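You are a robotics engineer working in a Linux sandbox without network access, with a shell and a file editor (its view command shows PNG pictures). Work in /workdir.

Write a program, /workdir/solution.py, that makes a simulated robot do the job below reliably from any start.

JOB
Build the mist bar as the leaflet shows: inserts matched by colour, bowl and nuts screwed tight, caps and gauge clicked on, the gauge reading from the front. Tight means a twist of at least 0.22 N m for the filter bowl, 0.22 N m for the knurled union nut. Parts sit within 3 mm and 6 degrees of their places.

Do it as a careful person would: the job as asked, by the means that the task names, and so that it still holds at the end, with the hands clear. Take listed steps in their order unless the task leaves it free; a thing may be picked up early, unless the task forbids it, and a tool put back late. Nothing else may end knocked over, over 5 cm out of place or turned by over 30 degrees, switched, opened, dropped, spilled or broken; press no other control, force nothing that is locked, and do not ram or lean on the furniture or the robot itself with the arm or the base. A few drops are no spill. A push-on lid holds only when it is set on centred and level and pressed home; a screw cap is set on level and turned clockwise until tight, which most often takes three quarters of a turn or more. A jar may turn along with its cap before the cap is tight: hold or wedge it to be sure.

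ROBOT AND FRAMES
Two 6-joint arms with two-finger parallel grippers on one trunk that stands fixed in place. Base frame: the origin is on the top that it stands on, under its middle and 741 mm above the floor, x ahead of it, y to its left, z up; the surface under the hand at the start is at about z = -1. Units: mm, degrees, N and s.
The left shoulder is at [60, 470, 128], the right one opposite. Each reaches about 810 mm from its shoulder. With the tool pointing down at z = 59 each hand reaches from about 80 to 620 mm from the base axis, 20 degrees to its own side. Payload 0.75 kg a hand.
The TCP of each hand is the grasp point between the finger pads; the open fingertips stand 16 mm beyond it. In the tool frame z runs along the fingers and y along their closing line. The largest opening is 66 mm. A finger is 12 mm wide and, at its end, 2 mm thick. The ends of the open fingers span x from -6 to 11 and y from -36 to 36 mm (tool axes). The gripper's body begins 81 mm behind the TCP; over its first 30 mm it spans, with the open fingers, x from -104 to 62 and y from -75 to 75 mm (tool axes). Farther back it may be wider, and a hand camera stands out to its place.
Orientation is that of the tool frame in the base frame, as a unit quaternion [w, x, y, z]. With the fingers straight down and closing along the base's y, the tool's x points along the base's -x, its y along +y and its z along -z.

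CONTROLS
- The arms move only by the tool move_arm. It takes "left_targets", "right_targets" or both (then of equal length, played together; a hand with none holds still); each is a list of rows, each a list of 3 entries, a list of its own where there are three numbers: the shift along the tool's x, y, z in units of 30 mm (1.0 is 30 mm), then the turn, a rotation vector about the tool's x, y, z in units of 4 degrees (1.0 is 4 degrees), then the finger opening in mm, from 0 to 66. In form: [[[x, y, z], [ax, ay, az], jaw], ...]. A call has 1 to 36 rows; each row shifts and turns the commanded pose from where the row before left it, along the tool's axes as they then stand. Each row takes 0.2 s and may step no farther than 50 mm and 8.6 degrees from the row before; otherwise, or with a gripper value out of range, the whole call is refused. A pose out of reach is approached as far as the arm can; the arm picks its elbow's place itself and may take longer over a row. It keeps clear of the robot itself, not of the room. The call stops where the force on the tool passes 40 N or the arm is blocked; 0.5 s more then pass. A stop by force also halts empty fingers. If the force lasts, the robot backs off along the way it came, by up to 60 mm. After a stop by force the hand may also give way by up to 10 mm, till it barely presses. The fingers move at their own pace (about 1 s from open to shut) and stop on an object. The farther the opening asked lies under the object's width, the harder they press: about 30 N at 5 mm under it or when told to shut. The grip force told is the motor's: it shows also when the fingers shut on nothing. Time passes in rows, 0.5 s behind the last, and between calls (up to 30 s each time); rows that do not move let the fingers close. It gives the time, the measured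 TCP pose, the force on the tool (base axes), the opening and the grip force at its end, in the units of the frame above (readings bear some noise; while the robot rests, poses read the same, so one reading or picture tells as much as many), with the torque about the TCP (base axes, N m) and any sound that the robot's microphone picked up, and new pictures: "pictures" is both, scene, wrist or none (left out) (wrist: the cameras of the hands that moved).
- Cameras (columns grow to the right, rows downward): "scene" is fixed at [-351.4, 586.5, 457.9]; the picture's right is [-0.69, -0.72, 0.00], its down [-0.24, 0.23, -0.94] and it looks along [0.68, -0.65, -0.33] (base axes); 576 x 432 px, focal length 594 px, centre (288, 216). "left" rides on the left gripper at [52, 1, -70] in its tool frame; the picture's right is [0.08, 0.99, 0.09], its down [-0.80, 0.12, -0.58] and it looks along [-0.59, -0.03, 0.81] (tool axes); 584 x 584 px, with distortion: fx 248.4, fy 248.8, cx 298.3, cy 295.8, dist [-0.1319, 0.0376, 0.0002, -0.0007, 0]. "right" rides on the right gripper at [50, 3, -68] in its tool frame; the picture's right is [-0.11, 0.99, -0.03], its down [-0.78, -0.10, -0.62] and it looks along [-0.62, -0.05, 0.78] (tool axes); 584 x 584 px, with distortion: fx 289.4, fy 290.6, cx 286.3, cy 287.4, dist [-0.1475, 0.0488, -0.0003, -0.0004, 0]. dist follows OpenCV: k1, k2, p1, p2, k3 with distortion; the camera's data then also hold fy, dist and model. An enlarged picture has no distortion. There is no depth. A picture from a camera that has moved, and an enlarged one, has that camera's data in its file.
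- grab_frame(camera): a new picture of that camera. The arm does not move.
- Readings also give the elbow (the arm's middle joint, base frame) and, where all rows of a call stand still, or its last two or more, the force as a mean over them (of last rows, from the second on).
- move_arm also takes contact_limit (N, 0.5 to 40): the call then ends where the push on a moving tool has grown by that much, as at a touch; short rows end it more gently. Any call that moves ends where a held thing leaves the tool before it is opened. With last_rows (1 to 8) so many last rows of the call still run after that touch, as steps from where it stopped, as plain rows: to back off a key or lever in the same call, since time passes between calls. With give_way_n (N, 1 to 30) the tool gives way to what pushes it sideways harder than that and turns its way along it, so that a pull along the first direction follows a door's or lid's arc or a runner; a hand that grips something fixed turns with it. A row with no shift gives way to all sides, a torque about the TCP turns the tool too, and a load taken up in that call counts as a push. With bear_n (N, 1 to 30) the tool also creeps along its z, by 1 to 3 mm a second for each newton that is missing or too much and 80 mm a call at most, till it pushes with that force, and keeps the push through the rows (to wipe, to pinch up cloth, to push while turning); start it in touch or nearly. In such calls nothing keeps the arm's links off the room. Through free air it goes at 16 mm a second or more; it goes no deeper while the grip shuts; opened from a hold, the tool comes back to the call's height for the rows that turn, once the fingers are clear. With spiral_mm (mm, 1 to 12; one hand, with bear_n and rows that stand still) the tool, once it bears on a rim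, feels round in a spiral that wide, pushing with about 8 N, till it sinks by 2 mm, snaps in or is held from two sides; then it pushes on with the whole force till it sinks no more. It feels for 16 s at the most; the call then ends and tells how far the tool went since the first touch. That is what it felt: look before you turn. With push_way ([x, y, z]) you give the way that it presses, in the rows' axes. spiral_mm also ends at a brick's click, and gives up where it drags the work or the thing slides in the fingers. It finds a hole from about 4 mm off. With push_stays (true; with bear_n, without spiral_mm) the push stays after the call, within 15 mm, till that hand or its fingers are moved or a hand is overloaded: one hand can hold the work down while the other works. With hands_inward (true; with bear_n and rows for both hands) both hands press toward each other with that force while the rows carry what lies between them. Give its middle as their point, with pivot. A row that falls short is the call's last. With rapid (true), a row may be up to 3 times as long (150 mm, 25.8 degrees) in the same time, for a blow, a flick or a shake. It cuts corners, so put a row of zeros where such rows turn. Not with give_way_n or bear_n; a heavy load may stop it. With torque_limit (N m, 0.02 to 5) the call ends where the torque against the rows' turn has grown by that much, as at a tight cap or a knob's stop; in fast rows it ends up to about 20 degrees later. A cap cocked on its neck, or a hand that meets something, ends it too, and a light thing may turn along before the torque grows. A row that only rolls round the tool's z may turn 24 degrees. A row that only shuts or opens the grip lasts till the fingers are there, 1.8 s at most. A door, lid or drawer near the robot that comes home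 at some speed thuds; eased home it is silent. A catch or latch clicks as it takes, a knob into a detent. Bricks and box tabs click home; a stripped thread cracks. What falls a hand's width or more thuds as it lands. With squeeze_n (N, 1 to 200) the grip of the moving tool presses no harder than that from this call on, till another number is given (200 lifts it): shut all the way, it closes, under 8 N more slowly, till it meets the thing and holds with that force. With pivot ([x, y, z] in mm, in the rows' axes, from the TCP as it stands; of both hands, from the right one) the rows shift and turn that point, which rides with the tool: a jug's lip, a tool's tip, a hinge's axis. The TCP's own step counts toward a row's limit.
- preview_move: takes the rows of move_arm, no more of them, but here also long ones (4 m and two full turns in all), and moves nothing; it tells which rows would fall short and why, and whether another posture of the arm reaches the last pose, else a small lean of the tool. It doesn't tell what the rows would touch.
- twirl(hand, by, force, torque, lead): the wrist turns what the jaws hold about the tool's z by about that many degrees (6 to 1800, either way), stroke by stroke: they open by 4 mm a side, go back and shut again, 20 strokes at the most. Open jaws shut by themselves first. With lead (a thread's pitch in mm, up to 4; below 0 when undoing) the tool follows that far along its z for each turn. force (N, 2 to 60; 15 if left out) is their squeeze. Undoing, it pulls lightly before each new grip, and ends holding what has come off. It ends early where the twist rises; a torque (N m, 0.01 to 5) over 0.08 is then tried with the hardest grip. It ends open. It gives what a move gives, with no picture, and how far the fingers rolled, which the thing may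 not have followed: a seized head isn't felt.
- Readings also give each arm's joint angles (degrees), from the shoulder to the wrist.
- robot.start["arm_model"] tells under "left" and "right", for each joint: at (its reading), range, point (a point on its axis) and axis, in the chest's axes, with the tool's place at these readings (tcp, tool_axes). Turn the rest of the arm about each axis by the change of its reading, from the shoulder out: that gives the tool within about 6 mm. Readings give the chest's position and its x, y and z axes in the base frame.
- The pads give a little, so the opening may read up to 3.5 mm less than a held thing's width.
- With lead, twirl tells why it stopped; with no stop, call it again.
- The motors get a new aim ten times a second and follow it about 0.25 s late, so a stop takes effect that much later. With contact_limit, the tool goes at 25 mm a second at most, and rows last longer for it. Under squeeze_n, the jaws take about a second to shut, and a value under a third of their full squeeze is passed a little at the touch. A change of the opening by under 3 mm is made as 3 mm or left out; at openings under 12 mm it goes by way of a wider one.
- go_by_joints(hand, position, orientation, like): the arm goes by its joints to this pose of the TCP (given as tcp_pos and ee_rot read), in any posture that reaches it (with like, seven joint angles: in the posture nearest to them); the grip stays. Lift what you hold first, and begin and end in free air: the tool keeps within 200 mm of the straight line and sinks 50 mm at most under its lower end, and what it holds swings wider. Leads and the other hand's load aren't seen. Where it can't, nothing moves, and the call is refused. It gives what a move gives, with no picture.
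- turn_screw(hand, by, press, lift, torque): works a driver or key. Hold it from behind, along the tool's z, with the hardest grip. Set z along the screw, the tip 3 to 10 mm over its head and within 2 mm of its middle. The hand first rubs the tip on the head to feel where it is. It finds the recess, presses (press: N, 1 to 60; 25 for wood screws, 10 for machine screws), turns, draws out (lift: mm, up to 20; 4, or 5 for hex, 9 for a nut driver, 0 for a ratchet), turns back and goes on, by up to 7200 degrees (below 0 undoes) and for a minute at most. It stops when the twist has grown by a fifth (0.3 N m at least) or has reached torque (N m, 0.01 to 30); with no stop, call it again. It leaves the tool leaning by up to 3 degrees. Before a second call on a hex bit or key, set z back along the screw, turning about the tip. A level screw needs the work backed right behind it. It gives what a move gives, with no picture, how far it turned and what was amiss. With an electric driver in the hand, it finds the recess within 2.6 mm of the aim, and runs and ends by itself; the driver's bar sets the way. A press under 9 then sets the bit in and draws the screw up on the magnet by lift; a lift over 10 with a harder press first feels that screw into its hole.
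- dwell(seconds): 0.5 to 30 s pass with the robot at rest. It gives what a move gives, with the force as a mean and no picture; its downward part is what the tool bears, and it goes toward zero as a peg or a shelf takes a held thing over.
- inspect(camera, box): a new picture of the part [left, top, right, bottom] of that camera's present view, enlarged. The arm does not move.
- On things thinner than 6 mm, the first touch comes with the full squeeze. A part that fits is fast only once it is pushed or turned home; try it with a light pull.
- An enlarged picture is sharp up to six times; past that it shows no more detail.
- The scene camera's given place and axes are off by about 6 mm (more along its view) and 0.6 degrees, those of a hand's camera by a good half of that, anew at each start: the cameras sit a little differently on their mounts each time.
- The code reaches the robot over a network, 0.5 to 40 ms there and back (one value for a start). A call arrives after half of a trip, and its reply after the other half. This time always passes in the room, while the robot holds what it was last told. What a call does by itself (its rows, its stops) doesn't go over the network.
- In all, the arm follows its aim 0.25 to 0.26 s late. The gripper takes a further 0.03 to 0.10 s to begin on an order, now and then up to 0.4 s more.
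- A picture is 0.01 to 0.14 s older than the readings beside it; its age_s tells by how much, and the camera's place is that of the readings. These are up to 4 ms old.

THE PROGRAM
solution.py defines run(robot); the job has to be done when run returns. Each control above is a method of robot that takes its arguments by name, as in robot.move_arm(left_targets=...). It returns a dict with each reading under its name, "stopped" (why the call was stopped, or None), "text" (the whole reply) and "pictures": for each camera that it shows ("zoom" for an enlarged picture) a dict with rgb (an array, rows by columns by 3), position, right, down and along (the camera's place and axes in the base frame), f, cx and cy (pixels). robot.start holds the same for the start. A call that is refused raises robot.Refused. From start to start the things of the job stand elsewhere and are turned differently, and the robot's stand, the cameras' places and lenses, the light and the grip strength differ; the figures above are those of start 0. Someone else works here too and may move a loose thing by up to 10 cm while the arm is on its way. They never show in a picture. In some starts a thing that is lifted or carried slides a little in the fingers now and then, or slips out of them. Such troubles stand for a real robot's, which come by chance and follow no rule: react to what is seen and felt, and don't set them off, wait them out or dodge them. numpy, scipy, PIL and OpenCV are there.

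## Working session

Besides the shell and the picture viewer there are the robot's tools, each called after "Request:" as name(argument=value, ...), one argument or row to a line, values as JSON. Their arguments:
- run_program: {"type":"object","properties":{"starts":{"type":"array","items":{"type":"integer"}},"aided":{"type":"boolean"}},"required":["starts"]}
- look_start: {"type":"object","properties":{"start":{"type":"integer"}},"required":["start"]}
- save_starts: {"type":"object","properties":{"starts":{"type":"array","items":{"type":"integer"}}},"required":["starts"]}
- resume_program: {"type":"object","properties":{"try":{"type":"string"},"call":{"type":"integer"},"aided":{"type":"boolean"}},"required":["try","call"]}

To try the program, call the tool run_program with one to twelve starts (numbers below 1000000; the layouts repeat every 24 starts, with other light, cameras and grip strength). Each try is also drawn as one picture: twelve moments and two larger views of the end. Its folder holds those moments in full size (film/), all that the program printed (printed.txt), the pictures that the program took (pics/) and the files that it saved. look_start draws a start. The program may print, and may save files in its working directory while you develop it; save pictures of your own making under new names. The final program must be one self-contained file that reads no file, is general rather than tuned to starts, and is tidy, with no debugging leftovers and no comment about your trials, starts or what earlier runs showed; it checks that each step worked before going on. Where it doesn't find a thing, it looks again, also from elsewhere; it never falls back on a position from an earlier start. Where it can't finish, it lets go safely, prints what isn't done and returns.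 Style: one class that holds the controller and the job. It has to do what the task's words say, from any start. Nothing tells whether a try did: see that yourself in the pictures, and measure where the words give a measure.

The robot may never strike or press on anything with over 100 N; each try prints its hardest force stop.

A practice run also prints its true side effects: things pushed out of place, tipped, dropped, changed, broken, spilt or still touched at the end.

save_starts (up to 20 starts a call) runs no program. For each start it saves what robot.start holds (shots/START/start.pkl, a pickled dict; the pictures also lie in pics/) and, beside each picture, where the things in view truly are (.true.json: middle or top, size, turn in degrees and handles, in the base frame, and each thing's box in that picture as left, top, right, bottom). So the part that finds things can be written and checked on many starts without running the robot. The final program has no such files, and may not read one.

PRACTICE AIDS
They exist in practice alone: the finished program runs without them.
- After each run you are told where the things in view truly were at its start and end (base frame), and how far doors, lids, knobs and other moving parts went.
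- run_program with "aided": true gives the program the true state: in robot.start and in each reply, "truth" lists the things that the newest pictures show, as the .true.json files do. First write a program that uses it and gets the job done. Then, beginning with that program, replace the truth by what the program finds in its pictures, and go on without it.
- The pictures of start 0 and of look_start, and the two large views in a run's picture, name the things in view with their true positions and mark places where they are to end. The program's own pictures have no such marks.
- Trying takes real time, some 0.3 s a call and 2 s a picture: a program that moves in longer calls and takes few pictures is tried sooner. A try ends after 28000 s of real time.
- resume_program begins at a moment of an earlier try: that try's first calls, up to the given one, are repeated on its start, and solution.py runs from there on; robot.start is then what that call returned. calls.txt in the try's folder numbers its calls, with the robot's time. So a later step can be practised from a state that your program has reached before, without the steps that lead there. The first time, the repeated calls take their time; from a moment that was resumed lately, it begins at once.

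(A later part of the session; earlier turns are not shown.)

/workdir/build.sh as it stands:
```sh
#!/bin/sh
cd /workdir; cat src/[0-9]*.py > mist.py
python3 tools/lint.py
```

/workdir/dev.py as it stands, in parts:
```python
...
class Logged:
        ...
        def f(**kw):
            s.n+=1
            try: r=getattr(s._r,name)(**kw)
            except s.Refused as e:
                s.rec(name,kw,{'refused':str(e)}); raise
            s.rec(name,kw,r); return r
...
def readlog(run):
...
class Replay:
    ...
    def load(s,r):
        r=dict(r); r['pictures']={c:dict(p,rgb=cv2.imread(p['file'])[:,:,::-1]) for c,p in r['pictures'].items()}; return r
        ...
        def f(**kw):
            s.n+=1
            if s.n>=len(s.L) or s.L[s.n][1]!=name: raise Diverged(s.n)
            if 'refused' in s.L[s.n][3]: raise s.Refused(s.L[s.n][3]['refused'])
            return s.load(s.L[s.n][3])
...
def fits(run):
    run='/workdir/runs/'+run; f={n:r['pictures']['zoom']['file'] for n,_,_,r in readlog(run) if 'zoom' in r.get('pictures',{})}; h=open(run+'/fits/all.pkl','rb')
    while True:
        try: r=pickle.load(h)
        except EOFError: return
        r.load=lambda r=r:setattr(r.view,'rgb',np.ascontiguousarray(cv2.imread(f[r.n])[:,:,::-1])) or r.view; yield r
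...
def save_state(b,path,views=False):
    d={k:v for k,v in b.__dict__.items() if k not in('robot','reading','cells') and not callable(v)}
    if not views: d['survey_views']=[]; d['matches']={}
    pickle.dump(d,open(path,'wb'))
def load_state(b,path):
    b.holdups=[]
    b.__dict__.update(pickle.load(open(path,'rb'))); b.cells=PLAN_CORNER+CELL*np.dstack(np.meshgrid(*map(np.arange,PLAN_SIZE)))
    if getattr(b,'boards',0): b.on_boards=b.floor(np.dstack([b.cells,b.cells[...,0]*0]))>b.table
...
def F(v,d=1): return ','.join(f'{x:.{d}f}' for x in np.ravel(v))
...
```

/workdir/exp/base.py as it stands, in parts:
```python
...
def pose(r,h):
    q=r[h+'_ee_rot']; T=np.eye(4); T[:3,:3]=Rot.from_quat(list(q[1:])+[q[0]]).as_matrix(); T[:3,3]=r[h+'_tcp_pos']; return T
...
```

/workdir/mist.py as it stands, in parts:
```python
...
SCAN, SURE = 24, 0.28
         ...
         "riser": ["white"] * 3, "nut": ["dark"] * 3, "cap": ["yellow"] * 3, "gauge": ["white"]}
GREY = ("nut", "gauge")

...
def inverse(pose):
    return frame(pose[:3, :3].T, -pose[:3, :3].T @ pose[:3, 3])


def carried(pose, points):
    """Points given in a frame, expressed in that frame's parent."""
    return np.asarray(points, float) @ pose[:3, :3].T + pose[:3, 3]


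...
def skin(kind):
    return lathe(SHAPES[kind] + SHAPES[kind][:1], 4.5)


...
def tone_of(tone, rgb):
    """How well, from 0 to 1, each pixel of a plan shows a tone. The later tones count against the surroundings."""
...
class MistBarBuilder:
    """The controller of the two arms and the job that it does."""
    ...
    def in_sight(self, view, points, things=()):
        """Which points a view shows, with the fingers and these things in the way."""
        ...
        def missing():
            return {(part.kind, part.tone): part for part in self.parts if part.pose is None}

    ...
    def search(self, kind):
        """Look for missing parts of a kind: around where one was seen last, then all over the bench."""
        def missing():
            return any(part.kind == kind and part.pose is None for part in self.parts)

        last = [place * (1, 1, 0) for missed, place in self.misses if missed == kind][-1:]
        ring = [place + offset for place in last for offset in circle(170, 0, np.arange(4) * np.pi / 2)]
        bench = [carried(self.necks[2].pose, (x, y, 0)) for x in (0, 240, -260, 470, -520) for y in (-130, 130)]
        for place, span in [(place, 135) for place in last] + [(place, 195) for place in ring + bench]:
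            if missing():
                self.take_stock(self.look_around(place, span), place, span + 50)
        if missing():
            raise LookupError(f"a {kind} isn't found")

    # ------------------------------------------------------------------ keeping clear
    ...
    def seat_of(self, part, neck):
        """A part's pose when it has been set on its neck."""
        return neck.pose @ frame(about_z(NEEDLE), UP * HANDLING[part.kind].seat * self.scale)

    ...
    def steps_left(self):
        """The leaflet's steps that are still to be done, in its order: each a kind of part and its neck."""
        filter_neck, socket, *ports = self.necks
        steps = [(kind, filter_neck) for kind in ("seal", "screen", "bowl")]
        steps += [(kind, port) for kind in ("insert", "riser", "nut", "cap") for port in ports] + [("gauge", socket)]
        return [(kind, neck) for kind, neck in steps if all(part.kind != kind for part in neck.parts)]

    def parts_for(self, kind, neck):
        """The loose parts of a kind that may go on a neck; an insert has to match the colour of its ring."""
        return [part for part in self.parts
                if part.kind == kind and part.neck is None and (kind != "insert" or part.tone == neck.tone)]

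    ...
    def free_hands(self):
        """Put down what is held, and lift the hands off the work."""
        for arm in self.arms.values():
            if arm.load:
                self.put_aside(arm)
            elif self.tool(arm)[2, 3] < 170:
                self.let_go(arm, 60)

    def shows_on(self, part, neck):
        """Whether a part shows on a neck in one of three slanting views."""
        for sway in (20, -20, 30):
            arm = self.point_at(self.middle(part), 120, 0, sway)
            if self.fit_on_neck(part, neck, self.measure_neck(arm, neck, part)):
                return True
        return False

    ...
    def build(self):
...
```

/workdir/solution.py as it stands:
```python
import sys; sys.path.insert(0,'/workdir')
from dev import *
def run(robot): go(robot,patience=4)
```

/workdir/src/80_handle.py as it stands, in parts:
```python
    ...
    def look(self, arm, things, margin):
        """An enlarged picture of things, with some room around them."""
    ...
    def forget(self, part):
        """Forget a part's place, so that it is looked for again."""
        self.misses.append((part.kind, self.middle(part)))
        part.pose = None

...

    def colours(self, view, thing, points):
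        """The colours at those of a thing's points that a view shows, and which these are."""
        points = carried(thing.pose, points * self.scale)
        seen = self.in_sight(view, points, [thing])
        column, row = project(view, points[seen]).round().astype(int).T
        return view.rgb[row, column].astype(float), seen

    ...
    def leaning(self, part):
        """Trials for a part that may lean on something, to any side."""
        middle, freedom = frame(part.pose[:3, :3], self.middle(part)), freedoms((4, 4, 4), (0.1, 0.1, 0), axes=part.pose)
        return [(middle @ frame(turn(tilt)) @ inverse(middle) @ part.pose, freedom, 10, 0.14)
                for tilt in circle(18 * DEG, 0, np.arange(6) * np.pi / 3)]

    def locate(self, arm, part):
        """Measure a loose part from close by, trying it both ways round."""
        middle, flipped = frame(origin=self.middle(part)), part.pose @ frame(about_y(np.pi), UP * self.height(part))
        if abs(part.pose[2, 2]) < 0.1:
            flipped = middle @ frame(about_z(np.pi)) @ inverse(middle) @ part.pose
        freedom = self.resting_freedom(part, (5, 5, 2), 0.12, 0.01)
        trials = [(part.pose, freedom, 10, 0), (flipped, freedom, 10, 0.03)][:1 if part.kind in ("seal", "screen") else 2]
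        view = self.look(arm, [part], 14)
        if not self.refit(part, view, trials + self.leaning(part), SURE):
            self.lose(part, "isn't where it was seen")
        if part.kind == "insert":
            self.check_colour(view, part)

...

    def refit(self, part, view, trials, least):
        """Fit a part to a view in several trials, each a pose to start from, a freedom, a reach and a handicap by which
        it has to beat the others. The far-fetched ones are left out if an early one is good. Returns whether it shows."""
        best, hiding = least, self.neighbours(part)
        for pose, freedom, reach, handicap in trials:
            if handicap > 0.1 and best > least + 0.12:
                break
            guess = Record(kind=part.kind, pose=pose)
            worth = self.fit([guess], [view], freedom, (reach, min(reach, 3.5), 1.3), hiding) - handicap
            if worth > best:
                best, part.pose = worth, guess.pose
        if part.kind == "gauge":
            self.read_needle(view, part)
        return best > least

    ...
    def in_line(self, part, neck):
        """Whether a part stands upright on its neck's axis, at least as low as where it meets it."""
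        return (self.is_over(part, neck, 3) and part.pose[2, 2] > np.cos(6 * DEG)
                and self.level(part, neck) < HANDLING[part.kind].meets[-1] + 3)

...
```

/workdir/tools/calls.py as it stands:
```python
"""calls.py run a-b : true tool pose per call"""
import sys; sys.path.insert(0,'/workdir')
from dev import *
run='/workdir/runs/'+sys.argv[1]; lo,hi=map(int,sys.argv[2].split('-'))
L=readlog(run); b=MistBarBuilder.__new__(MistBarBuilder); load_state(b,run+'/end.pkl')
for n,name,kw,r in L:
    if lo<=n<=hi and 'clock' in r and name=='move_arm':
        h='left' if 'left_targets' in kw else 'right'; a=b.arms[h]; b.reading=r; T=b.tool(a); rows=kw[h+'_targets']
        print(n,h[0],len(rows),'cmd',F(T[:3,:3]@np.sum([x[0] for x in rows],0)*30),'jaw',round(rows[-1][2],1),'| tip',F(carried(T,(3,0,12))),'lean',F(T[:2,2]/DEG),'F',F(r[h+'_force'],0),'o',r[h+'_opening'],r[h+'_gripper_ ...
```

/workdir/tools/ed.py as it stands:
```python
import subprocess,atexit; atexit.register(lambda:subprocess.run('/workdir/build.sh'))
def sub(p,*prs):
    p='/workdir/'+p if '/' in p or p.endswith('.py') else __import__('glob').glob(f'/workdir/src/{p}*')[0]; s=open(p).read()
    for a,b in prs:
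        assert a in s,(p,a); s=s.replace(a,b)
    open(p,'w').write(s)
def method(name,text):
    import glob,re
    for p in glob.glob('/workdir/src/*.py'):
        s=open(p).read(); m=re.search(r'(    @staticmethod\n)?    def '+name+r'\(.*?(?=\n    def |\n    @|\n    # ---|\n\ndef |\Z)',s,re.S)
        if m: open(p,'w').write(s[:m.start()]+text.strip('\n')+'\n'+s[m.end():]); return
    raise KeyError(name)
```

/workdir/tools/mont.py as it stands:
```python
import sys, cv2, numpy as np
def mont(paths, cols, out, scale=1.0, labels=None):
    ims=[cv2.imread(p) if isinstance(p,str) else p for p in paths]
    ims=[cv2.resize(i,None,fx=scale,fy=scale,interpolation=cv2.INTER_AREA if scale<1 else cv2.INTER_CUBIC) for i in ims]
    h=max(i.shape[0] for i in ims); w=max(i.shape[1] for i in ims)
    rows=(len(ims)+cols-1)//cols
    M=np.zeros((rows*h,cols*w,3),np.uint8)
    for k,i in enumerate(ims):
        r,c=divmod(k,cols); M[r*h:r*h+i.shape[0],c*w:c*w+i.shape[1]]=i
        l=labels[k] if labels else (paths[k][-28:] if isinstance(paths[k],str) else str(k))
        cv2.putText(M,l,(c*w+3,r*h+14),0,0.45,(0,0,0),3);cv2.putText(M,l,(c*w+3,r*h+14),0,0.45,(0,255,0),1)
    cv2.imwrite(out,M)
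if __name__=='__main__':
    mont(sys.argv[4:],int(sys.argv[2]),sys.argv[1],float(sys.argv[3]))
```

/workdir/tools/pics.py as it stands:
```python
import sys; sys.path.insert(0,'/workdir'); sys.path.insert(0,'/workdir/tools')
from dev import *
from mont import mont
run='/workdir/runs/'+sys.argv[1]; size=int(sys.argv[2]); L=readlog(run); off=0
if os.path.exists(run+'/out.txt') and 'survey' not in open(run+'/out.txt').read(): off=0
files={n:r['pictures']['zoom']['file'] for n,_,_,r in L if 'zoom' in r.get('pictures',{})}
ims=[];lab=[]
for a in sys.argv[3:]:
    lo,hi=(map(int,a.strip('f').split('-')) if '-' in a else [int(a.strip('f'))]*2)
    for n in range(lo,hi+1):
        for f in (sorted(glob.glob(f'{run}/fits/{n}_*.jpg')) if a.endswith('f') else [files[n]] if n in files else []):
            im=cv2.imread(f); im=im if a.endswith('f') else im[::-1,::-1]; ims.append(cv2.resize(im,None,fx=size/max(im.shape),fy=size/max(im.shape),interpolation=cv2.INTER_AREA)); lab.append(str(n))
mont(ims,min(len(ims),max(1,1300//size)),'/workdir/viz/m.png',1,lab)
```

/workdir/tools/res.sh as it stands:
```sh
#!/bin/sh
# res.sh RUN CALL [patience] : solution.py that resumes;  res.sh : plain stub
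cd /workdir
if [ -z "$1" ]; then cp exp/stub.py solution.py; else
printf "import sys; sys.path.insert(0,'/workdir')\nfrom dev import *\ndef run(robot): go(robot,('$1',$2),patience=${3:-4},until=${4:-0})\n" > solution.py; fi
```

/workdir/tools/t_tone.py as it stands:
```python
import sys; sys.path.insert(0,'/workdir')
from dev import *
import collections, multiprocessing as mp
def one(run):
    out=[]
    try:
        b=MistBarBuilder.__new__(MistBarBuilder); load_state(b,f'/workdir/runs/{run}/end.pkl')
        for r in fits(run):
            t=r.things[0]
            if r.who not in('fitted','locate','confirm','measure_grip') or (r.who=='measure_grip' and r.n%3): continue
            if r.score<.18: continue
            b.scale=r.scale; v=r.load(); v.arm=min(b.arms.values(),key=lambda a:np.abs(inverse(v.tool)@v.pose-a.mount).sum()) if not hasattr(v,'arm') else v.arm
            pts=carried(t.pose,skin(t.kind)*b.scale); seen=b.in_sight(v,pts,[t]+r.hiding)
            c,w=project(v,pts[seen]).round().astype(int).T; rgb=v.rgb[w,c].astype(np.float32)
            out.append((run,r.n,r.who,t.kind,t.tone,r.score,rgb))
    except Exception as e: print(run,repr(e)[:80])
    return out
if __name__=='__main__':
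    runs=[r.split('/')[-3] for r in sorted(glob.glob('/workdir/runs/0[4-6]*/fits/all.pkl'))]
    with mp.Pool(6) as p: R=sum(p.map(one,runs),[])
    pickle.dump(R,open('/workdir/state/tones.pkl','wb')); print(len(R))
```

```bash
cd /workdir && cat > /tmp/t2.py <<'E'
import sys; sys.path.insert(0,'/workdir')
from dev import *
R=pickle.load(open('state/tones.pkl','rb'))
for a in('red','green','blue'):
    print(a,[ (b,F(np.percentile([tone_of(b,x[6][None]).mean() for x in R if x[3]=='insert' and x[4]==a],[1,50,95,100]),2)) for b in('red','green','blue')])
print(sorted([(len(x[6]),x[3],x[2]) for x in R])[:12])
E
python3 /tmp/t2.py
```

```text
red [('red', '0.73,0.90,0.96,0.97'), ('green', '0.00,0.00,0.00,0.00'), ('blue', '0.00,0.00,0.00,0.02')]
green [('red', '0.00,0.00,0.00,0.02'), ('green', '0.56,0.76,0.88,0.92'), ('blue', '0.00,0.00,0.00,0.03')]
blue [('red', '0.00,0.00,0.01,0.90'), ('green', '0.00,0.00,0.00,0.02'), ('blue', '0.51,0.74,0.97,0.99')]
[(28, 'seal', 'fitted'), (31, 'seal', 'fitted'), (33, 'seal', 'fitted'), (33, 'seal', 'fitted'), (38, 'insert', 'measure_grip'), (38, 'insert', 'measure_grip'), (38, 'insert', 'measure_grip'), (38, 'insert', 'measure_grip'), (38, 'insert', 'measure_grip'), (38, 'insert', 'measure_grip'), (38, 'insert', 'measure_grip'), (38, 'insert', 'measure_grip')]
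```

```bash
cd /workdir && python3 - <<'E'
import sys,re; sys.path.insert(0,'tools')
from ed import *
s=open('src/80_handle.py').read()
a=s.index('        if part.kind == "insert":\n            self.check_colour'); b=s.index('    def refit(')
s=s[:a]+'''
    def has_colour(self, view, part, hiding):
        """Whether a coloured part's place shows its colour, as its outline alone may also suit something else."""
        if part.tone not in HUES:
            return True
        colours = self.colours(view, part, skin(part.kind), hiding)[0]
        return len(colours) > 0 and tone_of(HUES[part.tone], colours[None]).mean() > 0.12

'''+s[b:]
open('src/80_handle.py','w').write(s)
sub('80',('def colours(self, view, thing, points):','def colours(self, view, thing, points, hiding=()):'),
('self.in_sight(view, points, [thing])','self.in_sight(view, points, [thing, *hiding])'),
('guess = Record(kind=part.kind, pose=pose)','guess = Record(kind=part.kind, tone=part.tone, pose=pose)'),
('            if worth > best:\n','            if worth > best and self.has_colour(view, guess, hiding):\n'),
('''        view = self.look(arm, [part], 14)
        if not self.refit(part, view, trials + self.leaning(part), SURE):''','''        if not self.refit(part, self.look(arm, [part], 14), trials + self.leaning(part), SURE):'''))
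sub('20',('''        "pale":''','''        "amber": (lambda: (np.minimum(red, green) - blue) / (green + 40), 0.2, 0.38),
        "pale":'''))
sub('00',('GREY = ("nut", "gauge")','''# The tones by which coloured parts are told from close by, and the parts that hardly stand out from the bench.
HUES = {"red": "red", "green": "green", "blue": "blue", "yellow": "amber"}
GREY = ("nut", "gauge")'''))
sub('60',('''        """Look for missing parts of a kind: around where one was seen last, then all over the bench."""''',
'''        """Look for missing parts of a kind: around where one was seen last, then all over the bench.
        If that fails, like parts may have been mixed up, so the next search is for all that are loose."""'''),
('''        if missing():
            raise LookupError''','''        if missing():
            for part in self.parts:
                if part.kind == kind and part.neck is None and part.pose is not None:
                    self.forget(part)
            raise LookupError'''))
E
cat >> dev.py <<'E'
class Probing(Traced):
    """looks for each part on its neck before it is there, and after"""
    def screw(s,arm,part,neck): pass
    def do_step(s,kind,neck):
        p=s.parts_for(kind,neck)[0]; g=Record(kind=kind,tone=p.tone,pose=s.seat_of(p,neck))
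        s.p('PROBE-',kind,s.shows_on(g,neck),F(carried(inverse(neck.pose),g.pose[:3,3])))
        super().do_step(kind,neck)
        s.free_hands(); p=neck.parts.pop(); keep=p.pose; p.pose=s.seat_of(p,neck)
        s.p('PROBE+',kind,s.shows_on(p,neck),s.in_line(p,neck),F(carried(inverse(neck.pose),p.pose[:3,3]))); p.pose=keep; neck.parts.append(p)
def probing(robot):
    b=Probing(Logged(robot)); b.t0=time.time(); b.patience=4; b.fails=0
    try: b.build()
    except Halt: pass
    finally: b.p('END',len(b.steps_left()) if b.necks else '-',f'{time.time()-b.t0:.0f}s clock',b.reading['clock']); save_state(b,'end.pkl')
E
python3 - <<'E'
import sys; sys.path.insert(0,'/workdir')
from dev import *
R=pickle.load(open('state/tones.pkl','rb'))
for k in('cap','riser','nut'): print(k,F(np.percentile([tone_of('amber',x[6][None]).mean() for x in R if x[3]==k],[0,1,50,99,100]),2))
E
ls runs/066_start112/*.pkl; tools/res.sh 066_start112 75 4 14
```

```text
UNDEFINED HUES has_colour
UNDEFINED HUES has_colour
cap 0.41,0.74,0.94,0.98,1.00
riser 0.00,0.00,0.00,0.10,0.25
nut 0.00,0.00,0.03,0.55,0.62
runs/066_start112/end.pkl
runs/066_start112/log.pkl
runs/066_start112/s61.pkl
runs/066_start112/s75.pkl
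runs/066_start112/s79.pkl
runs/066_start112/s82.pkl
runs/066_start112/s85.pkl
runs/066_start112/s88.pklTraceback (most recent call last):
  File "<stdin>", line 23, in <module>
  File "/workdir/tools/ed.py", line 5, in sub
    assert a in s,(p,a); s=s.replace(a,b)
           ^^^^^^
AssertionError: ('/workdir/src/00_head.py', 'GREY = ("nut", "gauge")')
```

Request:
resume_program(
  try="066_start112",
  call=75,
)

```text
start 112: the program ran to its end; ended at 173 s after 8 calls; force stops 0; side effects: none; picture: runs/067_start112/film.png
truly, at the start (base frame, mm): filter seal middle [216.0, 402.0, 16.0], turned 55.0 degrees; filter screen middle [383.0, 48.0, 21.0], turned -143.0 degrees; flow insert middle [163.0, -299.0, 16.0], turned 143.0 degrees; riser tube middle [43.0, -279.0, 26.0], turned -139.0 degrees; flow insert middle [162.0, -203.0, 16.0], turned -90.0 degrees; riser tube middle [331.0, 55.0, 26.0], turned -42.0 degrees; flow insert middle [171.0, -244.0, 16.0], turned -80.0 degrees; riser tube middle [535.0, -252.0, 26.0], turned 13.0 degrees; filter bowl middle [289.0, 386.0, 31.0], turned -15.0 degrees; pressure gauge middle [220.0, 244.0, 11.0], turned 43.0 degrees; knurled union nut middle [271.0, -202.0, 12.0], turned -31.0 degrees; mist cap middle [232.0, -205.0, 13.0], turned 166.0 degrees; knurled union nut middle [286.0, -253.0, 12.0], turned -84.0 degrees; mist cap middle [220.0, -238.0, 13.0], turned -100.0 degrees; knurled union nut middle [273.0, -314.0, 12.0], turned 81.0 degrees; mist cap middle [208.0, -289.0, 13.0], turned -107.0 degrees
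truly, at the end (base frame, mm): filter seal middle [327.0, 96.0, -1.0], turned 117.0 degrees; filter screen middle [383.0, 48.0, 21.0], turned -143.0 degrees; flow insert middle [163.0, -299.0, 16.0], turned 143.0 degrees; riser tube middle [43.0, -279.0, 26.0], turned -139.0 degrees; flow insert middle [162.0, -203.0, 16.0], turned -90.0 degrees; riser tube middle [331.0, 55.0, 26.0], turned -42.0 degrees; flow insert middle [171.0, -244.0, 16.0], turned -80.0 degrees; riser tube middle [535.0, -252.0, 26.0], turned 13.0 degrees; filter bowl middle [291.0, 386.0, 31.0], turned -15.0 degrees; pressure gauge middle [220.0, 244.0, 11.0], turned 43.0 degrees; knurled union nut middle [271.0, -202.0, 12.0], turned -31.0 degrees; mist cap middle [232.0, -205.0, 13.0], turned 166.0 degrees; knurled union nut middle [286.0, -253.0, 12.0], turned -84.0 degrees; mist cap middle [220.0, -238.0, 13.0], turned -100.0 degrees; knurled union nut middle [273.0, -314.0, 12.0], turned 81.0 degrees; mist cap middle [208.0, -289.0, 13.0], turned -107.0 degrees
```

```bash
cd /workdir && python3 - <<'E'
import sys,re; sys.path.insert(0,'tools')
from ed import *
sub('07',('GREY = ("nut", "gauge")','''# The tones by which coloured parts are told from close by, and the parts that hardly stand out from the bench.
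HUES = {"red": "red", "green": "green", "blue": "blue", "yellow": "amber"}
GREY = ("nut", "gauge")'''))
sub('60',('''        """Look for missing parts of a kind: around where one was seen last, then all over the bench."""''',
'''        """Look for missing parts of a kind: around where one was seen last, then all over the bench.
        If that fails, like parts may have been mixed up, so the next search is for all that are loose."""'''),
('''        if missing():
            raise LookupError''','''        if missing():
            for part in self.parts:
                if part.kind == kind and part.neck is None and part.pose is not None:
                    self.forget(part)
            raise LookupError'''))
E
```

```text
(no output)
```

Request:
resume_program(
  try="066_start112",
  call=75,
)

```text
start 112: the program ran to its end; ended at 268 s after 91 calls; force stops 0; side effects: the hand isn't clear of mb screen; picture: runs/068_start112/film.png
truly, at the start (base frame, mm): filter seal middle [216.0, 402.0, 16.0], turned 55.0 degrees; filter screen middle [383.0, 48.0, 21.0], turned -143.0 degrees; flow insert middle [163.0, -299.0, 16.0], turned 143.0 degrees; riser tube middle [43.0, -279.0, 26.0], turned -139.0 degrees; flow insert middle [162.0, -203.0, 16.0], turned -90.0 degrees; riser tube middle [331.0, 55.0, 26.0], turned -42.0 degrees; flow insert middle [171.0, -244.0, 16.0], turned -80.0 degrees; riser tube middle [535.0, -252.0, 26.0], turned 13.0 degrees; filter bowl middle [289.0, 386.0, 31.0], turned -15.0 degrees; pressure gauge middle [220.0, 244.0, 11.0], turned 43.0 degrees; knurled union nut middle [271.0, -202.0, 12.0], turned -31.0 degrees; mist cap middle [232.0, -205.0, 13.0], turned 166.0 degrees; knurled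 union nut middle [286.0, -253.0, 12.0], turned -84.0 degrees; mist cap middle [220.0, -238.0, 13.0], turned -100.0 degrees; knurled union nut middle [273.0, -314.0, 12.0], turned 81.0 degrees; mist cap middle [208.0, -289.0, 13.0], turned -107.0 degrees
truly, at the end (base frame, mm): filter seal middle [290.0, 143.0, 44.0], turned 85.0 degrees; filter screen middle [290.0, 143.0, 68.0], turned -153.0 degrees; flow insert middle [163.0, -299.0, 16.0], turned 143.0 degrees; riser tube middle [43.0, -279.0, 26.0], turned -139.0 degrees; flow insert middle [162.0, -203.0, 16.0], turned -90.0 degrees; riser tube middle [331.0, 55.0, 26.0], turned -42.0 degrees; flow insert middle [171.0, -244.0, 16.0], turned -80.0 degrees; riser tube middle [535.0, -252.0, 26.0], turned 13.0 degrees; filter bowl middle [291.0, 386.0, 31.0], turned -15.0 degrees; pressure gauge middle [220.0, 244.0, 11.0], turned 43.0 degrees; knurled union nut middle [271.0, -202.0, 12.0], turned -31.0 degrees; mist cap middle [232.0, -205.0, 13.0], turned 166.0 degrees; knurled union nut middle [286.0, -253.0, 12.0], turned -84.0 degrees; mist cap middle [220.0, -238.0, 13.0], turned -100.0 degrees; knurled union nut middle [273.0, -314.0, 12.0], turned 81.0 degrees; mist cap middle [208.0, -289.0, 13.0], turned -107.0 degrees
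```

```bash
cd /workdir && ./build.sh && cut -c1-150 runs/068_start112/out.txt | head -14; sed -n '/^1228 SETBACK/,/^1273/p' runs/066_start121/out.txt | cut -c1-170; python3 tools/calls.py 066_start121 1211-1226 | cut -c1-120; printf "import sys; sys.path.insert(0,'/workdir')\nfrom dev import *\ndef run(robot): probing(robot)\n" > solution.py
```

```text
75 STEP seal 0 0s
81 stock 1 missing [] ['seal 361,116,-3 t0']
81   plan left 0  0s
83   locate seal 0.73 d 0.2,0.3,0.7 r 0.1,0.1 at 361.0,116.2,-7.2 #0 [0.73]
88   shut -1.2 16.8
90   grip seal 0.68 d 0.4,0.5,-0.1 r 0.2,-0.0 at 361.6,117.6,36.4 #0 [0.68,0.68,0.68]
92   neck filter 0.45 d 1.5,0.4,0.8 r 0.0,0.0 at 291.1,147.4,-6.4 
94   neck filter 0.45 d -0.3,-0.2,-0.1 r 0.0,0.0 at 291.1,147.1,-6.2 
95   grip seal 0.64 d 0.0,-0.0,0.1 r -0.1,-0.0 at 309.1,125.3,84.7 #0 [0.64,0.63,0.63]
98   grip seal 0.68 d 0.0,0.0,0.0 r 0.0,0.0 at 290.9,147.4,62.4 #0 [0.68,0.68,0.68]
102   press 6.6/4 3.4/4 1.3/6 0.9/6 0.3/-4 xy 0.3,-0.0
106   fitted seal 0.68 d -0.2,0.8,-0.4 r 0.9,0.1 at 292.0,147.5,56.7 #0 [0.68,0.68]
126   press 22.4/4 19.9/4 17.8/6 17.1/11 16.6/13 14.5/15 11.0/12 8.3/14 5.6/14 3.7/15 2.2/15 0.7/16 0.7/15 0.6/17 0.6/20 0.5/24 0.5/32 0.8/-2 xy -1.0,
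129   fitted seal 0.60 d 0.1,-0.9,0.7 r -0.8,-0.4 at 291.4,147.0,39.3 #0 [0.60,0.60]
1228 SETBACK RuntimeError('the cap sits askew')
1231   neck port 0.35 d 0.3,0.5,-1.7 r 0.0,0.0 at 411.7,-2.2,-3.5 
1231   fitted cap 0.67 d 0.4,2.2,0.7 r 0.5,-0.7 at 413.7,-1.8,127.0 #0 [0.67,0.71]
1231 recovered ['insert', 'riser', 'nut']
1231 STEP cap 2 1458s
1231   plan right 20  1s
1233   locate cap 0.66 d 0.5,0.3,-0.1 r 0.1,0.1 at 413.1,-1.7,127.0 #0 [0.66,0.54]
1235   fitted cap 0.65 d -0.0,0.1,0.0 r 0.0,-0.2 at 413.2,-1.6,126.9 #0 [0.65,0.65]
1250   press 4.7/-2 1.7/3 1.7/5 1.6/1 1.3/3 0.9/14 0.9/17 1.0/13 1.0/17 0.9/26 0.4/27 1.2/4 xy -1.6,-1.4
1253   fitted cap 0.63 d 0.3,0.3,1.2 r 0.2,0.1 at 413.2,-1.3,126.9 #0 [0.63,0.63]
1270   press 5.4/2 2.6/1 1.4/4 1.7/3 1.5/-2 1.3/4 1.1/10 1.0/10 0.7/13 0.7/15 0.7/21 0.7/17 0.7/22 2.3/-5 xy -2.7,-0.7
1273   fitted cap 0.66 d 0.5,0.1,1.5 r -0.2,-0.0 at 413.2,-1.1,126.8 #0 [0.66,0.69]
1211 l 2 cmd -0.0,0.1,-2.2 jaw 0.0 | tip 413.1,-1.4,147.8 lean 3.0,-9.9 F 14,-17,4 o 17.8 27.2  
1212 l 2 cmd -0.1,0.2,-2.2 jaw 0.0 | tip 413.2,-1.7,145.4 lean 3.0,-9.9 F 13,-18,4 o 17.8 27.5  
1213 l 2 cmd -0.1,0.3,-2.4 jaw 0.0 | tip 413.1,-1.5,143.6 lean 3.0,-9.9 F 14,-17,6 o 17.8 27.7  
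1214 l 2 cmd -0.1,0.2,-1.8 jaw 0.0 | tip 412.3,-0.6,141.0 lean 3.0,-9.9 F 13,-17,5 o 17.8 27.7  
1215 l 2 cmd 0.2,-0.1,-2.6 jaw 0.0 | tip 412.2,-0.4,140.0 lean 3.1,-9.9 F 4,-5,-1 o 17.8 27.4  
1216 l 2 cmd 0.3,-0.2,-1.0 jaw 0.0 | tip 412.3,-0.4,140.0 lean 3.1,-9.9 F 12,-14,5 o 17.8 28.1  
1217 l 2 cmd -0.4,0.9,-7.7 jaw 0.0 | tip 411.7,0.1,133.9 lean 2.9,-9.7 F -0,1,-3 o 17.8 27.5  
1218 l 2 cmd 0.7,-0.7,-1.2 jaw 0.0 | tip 412.2,-0.5,133.8 lean 3.1,-10.0 F 11,-12,7 o 17.8 28.2  
1219 l 2 cmd -0.4,0.9,-7.8 jaw 0.0 | tip 411.8,0.1,135.2 lean 3.1,-9.9 F -8,10,-6 o 17.8 28.0  
1220 l 2 cmd -0.3,0.9,-7.8 jaw 0.0 | tip 411.9,0.2,133.7 lean 3.2,-10.0 F -5,6,-1 o 17.8 27.8  
1221 l 2 cmd 0.4,-0.5,-0.0 jaw 0.0 | tip 412.0,0.3,134.1 lean 2.9,-9.6 F -11,15,-6 o 17.8 27.4  
1222 l 2 cmd -0.4,0.9,-7.7 jaw 0.0 | tip 412.3,-0.0,133.6 lean 2.9,-9.7 F -8,11,0 o 17.8 28.1  
1223 l 2 cmd -0.4,0.9,-7.7 jaw 0.0 | tip 412.5,-0.5,133.5 lean 3.0,-9.8 F 8,-8,18 o 17.8 27.5  
1224 l 3 cmd 1.5,-1.8,26.4 jaw 0.0 | tip 412.5,-0.3,135.5 lean 3.1,-9.7 F 5,-5,5 o 17.8 27.9  
1225 l 3 cmd 0.0,0.0,0.0 jaw 26.8 | tip 413.3,-1.1,139.4 lean 3.3,-10.1 F -9,12,-6 o 26.8 0.1  
1226 l 8 cmd 0.1,-1.9,28.1 jaw 26.8 | tip 415.1,-1.7,173.5 lean 3.7,-10.5 F -8,11,-4 o 26.8 0.0  
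```

```bash
cd /workdir && cat solution.py && python3 - <<'E'
from dev import *
L=readlog('/workdir/runs/066_start121')
for n,name,kw,r in L:
    if n in(1203,1208,1211,1215,1216,1217,1218,1219,1220,1223,1224,1225,1226) and 'clock' in r: print(n,r['left_joint angles'],r['left_tcp_pos'],r['text'][:0])
print([r['text'][:260] for n,_,_,r in L if n==1217])
E
```

```text
import sys; sys.path.insert(0,'/workdir')
from dev import *
def run(robot): probing(robot)
1208 [51.8, 46.9, 0.0, 27.7, 5.2, 93.7, 157.5] [409.5, -4.5, 174.1] 
1211 [51.8, 45.9, 0.0, 31.6, 5.2, 90.8, 157.1] [410.2, -5.2, 164.0] 
1215 [51.8, 44.5, 0.0, 35.9, 5.2, 87.9, 156.8] [409.4, -4.3, 156.2] 
1216 [51.8, 44.5, 0.0, 35.8, 5.2, 87.9, 156.8] [409.5, -4.3, 156.2] 
1217 [51.8, 44.2, 0.0, 37.5, 5.2, 86.8, 156.8] [409.0, -3.9, 150.1] 
1218 [51.9, 43.9, 0.0, 38.0, 5.2, 86.2, 156.8] [409.4, -4.4, 150.0] 
1219 [51.9, 43.8, 0.0, 37.9, 5.2, 86.5, 156.8] [409.0, -3.8, 151.4] 
1220 [51.9, 43.6, 0.0, 38.6, 5.2, 85.9, 156.8] [409.2, -3.8, 149.9] 
1223 [51.9, 44.5, 0.0, 37.1, 5.2, 86.9, 157.2] [409.7, -4.5, 149.7] 
1224 [51.9, 44.4, 0.0, 36.8, 5.1, 87.2, 157.2] [409.7, -4.3, 151.7] 
1225 [51.9, 44.3, 0.0, 36.2, 5.1, 87.3, 157.2] [410.4, -4.9, 155.6] 
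1226 [51.8, 49.5, 0.0, 19.9, 5.1, 98.0, 158.1] [411.7, -4.9, 189.5] 
['clock: 1557.7\nleft_tcp_pos: [409.0, -3.9, 150.1]\nleft_ee_rot: [0.069, 0.787, -0.607, 0.085]\nleft_force: [-0.2, 1.0, -2.7]\nleft_wrist_torque: [-0.15, -0.08, 0.0]\nleft_opening: 17.8\nleft_gripper_force: 27.5\nleft_joint angles: [51.8, 44.2, 0.0, 37.5, 5.2, 86.8, 1']
```

Request:
run_program(
  starts=[123,124,125],
)

```text
start 123: the program ran to its end; ended at 1235 s after 836 calls; force stops 0; side effects: none; picture: runs/069_start123/film.png
truly, at the start (base frame, mm): filter seal middle [205.0, 285.0, 15.0], turned -132.0 degrees; filter screen middle [416.0, 227.0, 22.0], turned 12.0 degrees; flow insert middle [347.0, -413.0, 15.0], turned 35.0 degrees; riser tube middle [351.0, -81.0, 27.0], turned 106.0 degrees; flow insert middle [289.0, -304.0, 15.0], turned -118.0 degrees; riser tube middle [243.0, -147.0, 0.0], turned 20.0 degrees; flow insert middle [318.0, -358.0, 15.0], turned -82.0 degrees; riser tube middle [304.0, -562.0, 27.0], turned 3.0 degrees; filter bowl middle [307.0, 264.0, 26.0], turned -19.0 degrees; pressure gauge middle [304.0, 93.0, 10.0], turned 78.0 degrees; knurled union nut middle [401.0, -251.0, 11.0], turned -157.0 degrees; mist cap middle [345.0, -277.0, 12.0], turned -165.0 degrees; knurled union nut middle [434.0, -313.0, 11.0], turned 150.0 degrees; mist cap middle [372.0, -341.0, 12.0], turned -91.0 degrees; knurled union nut middle [447.0, -364.0, 11.0], turned 102.0 degrees; mist cap middle [387.0, -397.0, 12.0], turned -63.0 degrees
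truly, at the end (base frame, mm): filter seal middle [251.0, 41.0, 46.0], turned -137.0 degrees; filter screen middle [250.0, 40.0, 73.0], turned -28.0 degrees; riser tube middle [275.0, -91.0, 95.0], turned 112.0 degrees; flow insert middle [286.0, -155.0, 59.0], turned -91.0 degrees; riser tube middle [286.0, -154.0, 95.0], turned 78.0 degrees; flow insert middle [298.0, -217.0, 59.0], turned -56.0 degrees; riser tube middle [298.0, -217.0, 95.0], turned 69.0 degrees; filter bowl middle [250.0, 40.0, 89.0], turned -5.0 degrees; pressure gauge middle [263.0, -29.0, 64.0], turned -79.0 degrees; knurled union nut middle [275.0, -92.0, 64.0], turned -134.0 degrees; mist cap middle [286.0, -154.0, 132.0], turned -109.0 degrees; knurled union nut middle [286.0, -155.0, 64.0], turned -168.0 degrees; mist cap middle [275.0, -91.0, 132.0], turned -54.0 degrees; knurled union nut middle [298.0, -218.0, 64.0], turned 143.0 degrees; mist cap middle [298.0, -217.0, 132.0], turned -27.0 degrees; outlet parts board middle [395.0, -318.0, 2.0], turned -62.0 degrees
The mist bar is built.

start 124: the program ran to its end; ended at 1199 s after 853 calls; force stops 0; side effects: none; picture: runs/069_start124/film.png
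truly, at the start (base frame, mm): filter seal middle [295.0, 348.0, 23.0], turned 70.0 degrees; filter screen middle [403.0, 74.0, 29.0], turned 36.0 degrees; flow insert middle [205.0, -375.0, 23.0], turned 52.0 degrees; riser tube middle [172.0, 11.0, 34.0], turned 139.0 degrees; flow insert middle [188.0, -248.0, 23.0], turned -51.0 degrees; riser tube middle [155.0, 99.0, 34.0], turned 103.0 degrees; flow insert middle [196.0, -312.0, 23.0], turned 98.0 degrees; riser tube middle [429.0, -363.0, 34.0], turned -172.0 degrees; filter bowl middle [386.0, 396.0, 40.0], turned 147.0 degrees; pressure gauge middle [340.0, 146.0, 17.0], turned -14.0 degrees; knurled union nut middle [313.0, -241.0, 18.0], turned 68.0 degrees; mist cap middle [261.0, -229.0, 19.0], turned -62.0 degrees; knurled union nut middle [329.0, -294.0, 18.0], turned 60.0 degrees; mist cap middle [261.0, -302.0, 19.0], turned -4.0 degrees; knurled union nut middle [310.0, -352.0, 18.0], turned 96.0 degrees; mist cap middle [272.0, -371.0, 19.0], turned -135.0 degrees
truly, at the end (base frame, mm): filter seal middle [289.0, 131.0, 55.0], turned 40.0 degrees; filter screen middle [289.0, 130.0, 83.0], turned 30.0 degrees; riser tube middle [255.0, -72.0, 105.0], turned 84.0 degrees; riser tube middle [266.0, -7.0, 105.0], turned 117.0 degrees; riser tube middle [244.0, -138.0, 105.0], turned -112.0 degrees; filter bowl middle [289.0, 130.0, 96.0], turned 103.0 degrees; pressure gauge middle [277.0, 59.0, 73.0], turned -99.0 degrees; knurled union nut middle [256.0, -72.0, 71.0], turned 112.0 degrees; mist cap middle [255.0, -72.0, 143.0], turned -47.0 degrees; knurled union nut middle [266.0, -7.0, 71.0], turned 90.0 degrees; mist cap middle [244.0, -138.0, 143.0], turned 22.0 degrees; knurled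 union nut middle [245.0, -137.0, 71.0], turned 125.0 degrees; mist cap middle [266.0, -7.0, 143.0], turned -99.0 degrees; filter parts board middle [354.0, 328.0, 13.0], turned -66.0 degrees; outlet parts board middle [286.0, -300.0, 8.0], turned -82.0 degrees; thumb nut middle [377.0, 776.0, 97.0], turned -99.0 degrees
The mist bar is built.

start 125: the program ran to its end; ended at 1281 s after 867 calls; force stops 0; side effects: none; picture: runs/069_start125/film.png
truly, at the start (base frame, mm): filter seal middle [295.0, 360.0, 17.0], turned -42.0 degrees; filter screen middle [149.0, 5.0, 23.0], turned 124.0 degrees; flow insert middle [207.0, -371.0, 17.0], turned 96.0 degrees; flow insert middle [220.0, -264.0, 17.0], turned -30.0 degrees; riser tube middle [339.0, -40.0, 28.0], turned -179.0 degrees; flow insert middle [199.0, -308.0, 17.0], turned 25.0 degrees; riser tube middle [86.0, -224.0, 28.0], turned -96.0 degrees; filter bowl middle [336.0, 428.0, 27.0], turned -2.0 degrees; pressure gauge middle [412.0, 381.0, 22.0], turned 65.0 degrees; knurled union nut middle [301.0, -231.0, 13.0], turned -57.0 degrees; mist cap middle [255.0, -244.0, 13.0], turned 98.0 degrees; knurled union nut middle [324.0, -305.0, 13.0], turned 121.0 degrees; mist cap middle [259.0, -299.0, 13.0], turned 93.0 degrees; knurled union nut middle [312.0, -359.0, 13.0], turned -57.0 degrees; mist cap middle [252.0, -373.0, 13.0], turned -127.0 degrees; outlet parts board middle [289.0, -297.0, 2.0], turned -83.0 degrees
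truly, at the end (base frame, mm): filter seal middle [255.0, 179.0, 49.0], turned -69.0 degrees; riser tube middle [256.0, 41.0, 99.0], turned 89.0 degrees; riser tube middle [257.0, -26.0, 99.0], turned -167.0 degrees; riser tube middle [257.0, -91.0, 99.0], turned -110.0 degrees; filter bowl middle [255.0, 179.0, 91.0], turned 50.0 degrees; pressure gauge middle [256.0, 107.0, 67.0], turned -88.0 degrees; knurled union nut middle [257.0, -25.0, 66.0], turned -24.0 degrees; mist cap middle [257.0, -91.0, 137.0], turned 132.0 degrees; knurled union nut middle [256.0, 41.0, 66.0], turned -38.0 degrees; mist cap middle [256.0, 41.0, 137.0], turned -51.0 degrees; knurled union nut middle [257.0, -91.0, 66.0], turned -10.0 degrees; mist cap middle [257.0, -26.0, 137.0], turned -79.0 degrees; filter parts board middle [358.0, 358.0, 7.0], turned -49.0 degrees; outlet parts board middle [289.0, -297.0, 2.0], turned -83.0 degrees
The mist bar is built.
```

```bash
cd /workdir; python3 - <<'E'
import glob,collections
neg=collections.defaultdict(list); pos=collections.defaultdict(list)
for run in sorted(glob.glob('/workdir/runs/069_*')):
    sc=[]
    for l in open(run+'/out.txt'):
        w=l.split()
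        if w[1]=='fitted': sc.append(w[3])
        elif w[1].startswith('PROBE'):
            if w[1]=='PROBE-':
                neg[w[2]].append(max(sc))
                if w[3]=='True': print('FALSE POS',run[-3:],l.strip(),sc)
            else:
                pos[w[2]].append(sc[-1]+'@'+w[5].split(',')[2])
                if w[3:5]!=['True','True']: print('FALSE NEG',run[-3:],l.strip(),sc)
            sc=[]
for k in neg: print(k,'neg',*neg[k],'| pos',*pos[k])
E
```

```text
FALSE POS 123 496 PROBE- nut True 0.5,-2.7,52.3 ['0.35']
FALSE POS 123 544 PROBE- nut True 0.6,-1.7,53.9 ['0.36']
FALSE POS 123 592 PROBE- nut True -0.3,-3.1,54.6 ['0.38']
FALSE POS 124 464 PROBE- nut True 3.4,2.2,54.2 ['0.32', '0.36']
FALSE POS 124 523 PROBE- nut True 2.5,-1.4,53.3 ['0.38']
FALSE POS 124 574 PROBE- nut True 1.2,0.8,47.5 ['0.34']
FALSE POS 125 514 PROBE- nut True -2.8,0.7,57.6 ['0.40']
FALSE POS 125 559 PROBE- nut True 0.9,-1.5,56.4 ['0.35']
FALSE POS 125 615 PROBE- nut True 0.8,-1.7,57.8 ['0.34']
seal neg 0.35 0.48 0.41 | pos 0.65@49.8 0.64@51.0 0.59@52.1
screen neg 0.27 0.28 0.29 | pos 0.51@52.0 0.54@52.9 0.44@54.5
bowl neg 0.25 0.27 0.40 | pos 0.51@65.9 0.53@65.0 0.52@68.1
insert neg 0.27 0.25 0.26 0.24 0.26 0.25 0.26 0.25 0.30 | pos 0.63@53.7 0.60@54.4 0.60@53.5 0.61@55.5 0.60@55.4 0.60@55.0 0.57@55.6 0.57@55.7 0.57@57.0
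riser neg 0.19 0.16 0.17 0.14 0.13 0.32 0.34 0.15 0.26 | pos 0.63@68.4 0.61@68.5 0.57@68.7 0.64@69.4 0.60@69.2 0.60@69.8 0.55@71.0 0.62@71.5 0.60@71.4
nut neg 0.35 0.36 0.38 0.36 0.38 0.34 0.40 0.35 0.34 | pos 0.43@65.5 0.43@62.9 0.33@65.3 0.42@66.5 0.41@67.1 0.40@68.0 0.51@64.3 0.41@63.1 0.45@67.4
cap neg 0.29 0.22 0.17 0.18 0.25 0.28 0.10 0.23 0.32 | pos 0.67@128.0 0.69@129.0 0.63@129.6 0.66@132.0 0.67@131.0 0.69@130.8 0.70@133.2 0.68@135.4 0.68@133.1
gauge neg 0.10 0.08 0.03 | pos 0.57@54.1 0.58@55.5 0.59@55.8
```

```bash
cd /workdir && cat > /tmp/t3.py <<'E'
import sys; sys.path.insert(0,'/workdir'); sys.path.insert(0,'/workdir/tools')
from t_tone import *
R=sum([one(f'069_start{k}') for k in(123,124,125)],[]); pickle.dump(R,open('state/tones069.pkl','wb'))
neg=set()
for k in(123,124,125):
    ns=[]
    for l in open(f'runs/069_start{k}/out.txt'):
        w=l.split()
        if w[1]=='fitted': ns.append(int(w[0]))
        elif w[1].startswith('PROBE'):
            if w[1]=='PROBE-': neg|={(f'069_start{k}',n) for n in ns}
            ns=[]
R+=pickle.load(open('state/tones.pkl','rb'))
for kind in('nut','riser','screen'):
  for name,f in(('bright>130',lambda c:(c.max(1)>130).mean()),('median',lambda c:np.median(c.max(1))),('p75',lambda c:np.percentile(c.max(1),75)),('p25',lambda c:np.percentile(c.max(1),25))):
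    a=[f(x[6]) for x in R if x[3]==kind and (x[0],x[1]) in neg]; b=[f(x[6]) for x in R if x[3]==kind and (x[0],x[1]) not in neg and x[2]=='fitted']; c=[f(x[6]) for x in R if x[3]==kind and x[2]!='fitted']
    print(kind,name,'neg',len(a),F(np.percentile(a,[0,50,100]),2),'| on neck',len(b),F(np.percentile(b,[0,2,50,98,100]),2),'| other',F(np.percentile(c,[0,2,98,100]),2))
E
python3 /tmp/t3.py; python3 tools/pics.py 069_start123 320 496f 541f 544f 592f
```

```text
nut bright>130 neg 10 0.47,0.80,1.00 | on neck 235 0.00,0.00,0.10,0.31,0.39 | other 0.00,0.00,0.39,0.47
nut median neg 10 125.00,190.50,253.00 | on neck 235 31.00,34.68,59.00,89.96,94.50 | other 26.00,37.44,107.50,121.00
nut p75 neg 10 172.00,236.75,255.00 | on neck 235 50.00,55.00,85.00,140.78,179.00 | other 44.25,55.00,161.89,207.75
nut p25 neg 10 91.00,144.75,222.00 | on neck 235 22.00,25.51,45.00,70.08,75.50 | other 18.75,26.00,74.28,85.00
riser bright>130 neg 4 0.52,0.66,0.82 | on neck 125 0.52,0.60,0.95,0.99,0.99 | other 0.26,0.35,0.94,0.96
riser median neg 4 136.00,157.50,255.00 | on neck 125 132.50,141.68,197.50,251.60,255.00 | other 95.00,111.04,254.00,255.00
riser p75 neg 4 165.00,195.88,255.00 | on neck 125 160.75,167.20,232.00,255.00,255.00 | other 131.00,146.46,255.00,255.00
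riser p25 neg 4 73.00,90.00,239.25 | on neck 125 54.00,114.72,166.25,238.57,254.00 | other 63.75,82.28,215.06,249.75
screen bright>130 neg 8 0.22,0.35,0.43 | on neck 56 0.24,0.24,0.57,0.79,0.82 | other 0.18,0.20,0.73,0.83
screen median neg 8 55.00,82.25,100.00 | on neck 56 61.00,62.00,141.00,227.80,232.00 | other 47.00,55.60,193.60,206.00
screen p75 neg 8 100.00,203.75,252.00 | on neck 56 128.50,129.55,207.12,255.00,255.00 | other 88.50,112.00,253.00,255.00
screen p25 neg 8 40.00,65.25,79.00 | on neck 56 39.00,40.10,89.50,143.82,169.00 | other 31.00,38.60,126.40,178.00
```

View /workdir/viz/m.png

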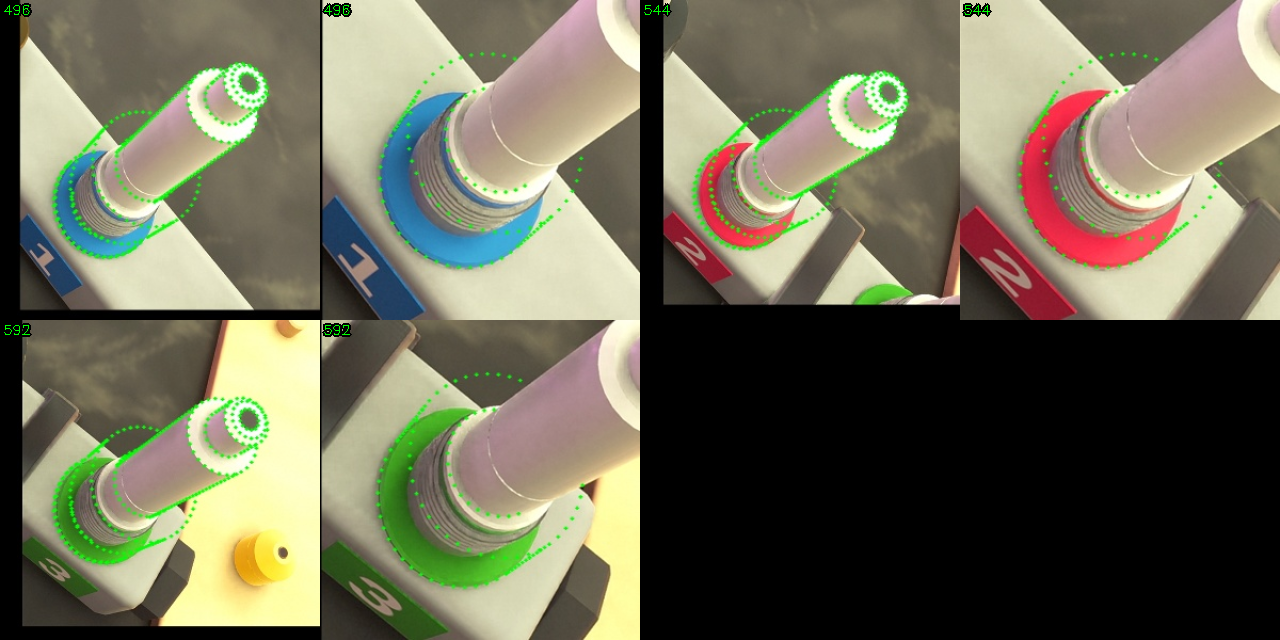

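```bash
cd /workdir && cat > /tmp/t4.py <<'E'
import sys; sys.path.insert(0,'/workdir')
from dev import *
neg=set()
for k in(123,124,125):
    ns=[]
    for l in open(f'runs/069_start{k}/out.txt'):
        w=l.split()
        if w[1]=='fitted': ns.append(int(w[0]))
        elif w[1].startswith('PROBE'):
            if w[1]=='PROBE-': neg|={(f'069_start{k}',n) for n in ns}
            ns=[]
A=[];B=[]
for run in [r.split('/')[-3] for r in sorted(glob.glob('/workdir/runs/0[4-6]*/fits/all.pkl'))]:
    b=MistBarBuilder.__new__(MistBarBuilder); load_state(b,f'/workdir/runs/{run}/end.pkl')
    for r in fits(run):
        t=r.things[0]
        if r.who!='fitted' or t.kind!='nut': continue
        b.scale=r.scale; v=r.load(); v.arm=min(b.arms.values(),key=lambda a:np.abs(inverse(v.tool)@v.pose-a.mount).sum())
        ris=min([h for h in r.hiding if h.kind=='riser'],key=lambda h:np.linalg.norm((h.pose-t.pose)[:2,3]))
        a=b.colours(v,t,skin('nut'),[ris])[0]; c=b.colours(v,ris,skin('riser'),[t])[0]
        (A if (run,r.n) in neg else B).append((round(np.median(a.max(1))/np.median(c.max(1)),2),len(a),len(c),run[:3]+'_'+run[9:],r.n))
f=lambda L:' '.join(f'{a[0]}({a[1]},{a[2]},{a[3]}/{a[4]})' for a in L)
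print('neg',[float(a[0]) for a in sorted(A)]); print('pos',len(B),f(sorted(B)[-6:]),min(x[2] for x in B))
E
python3 /tmp/t4.py
```

```text
neg [0.76, 0.83, 0.87, 0.99, 1.07, 1.07, 1.09, 1.16, 1.18, 1.29]
pos 235 0.52(85,87,043_27/586) 0.53(82,92,043_28/664) 0.54(85,92,043_28/696) 0.56(84,86,066_118/952) 0.57(82,88,066_118/811) 0.58(81,89,046_39/835) 54
```

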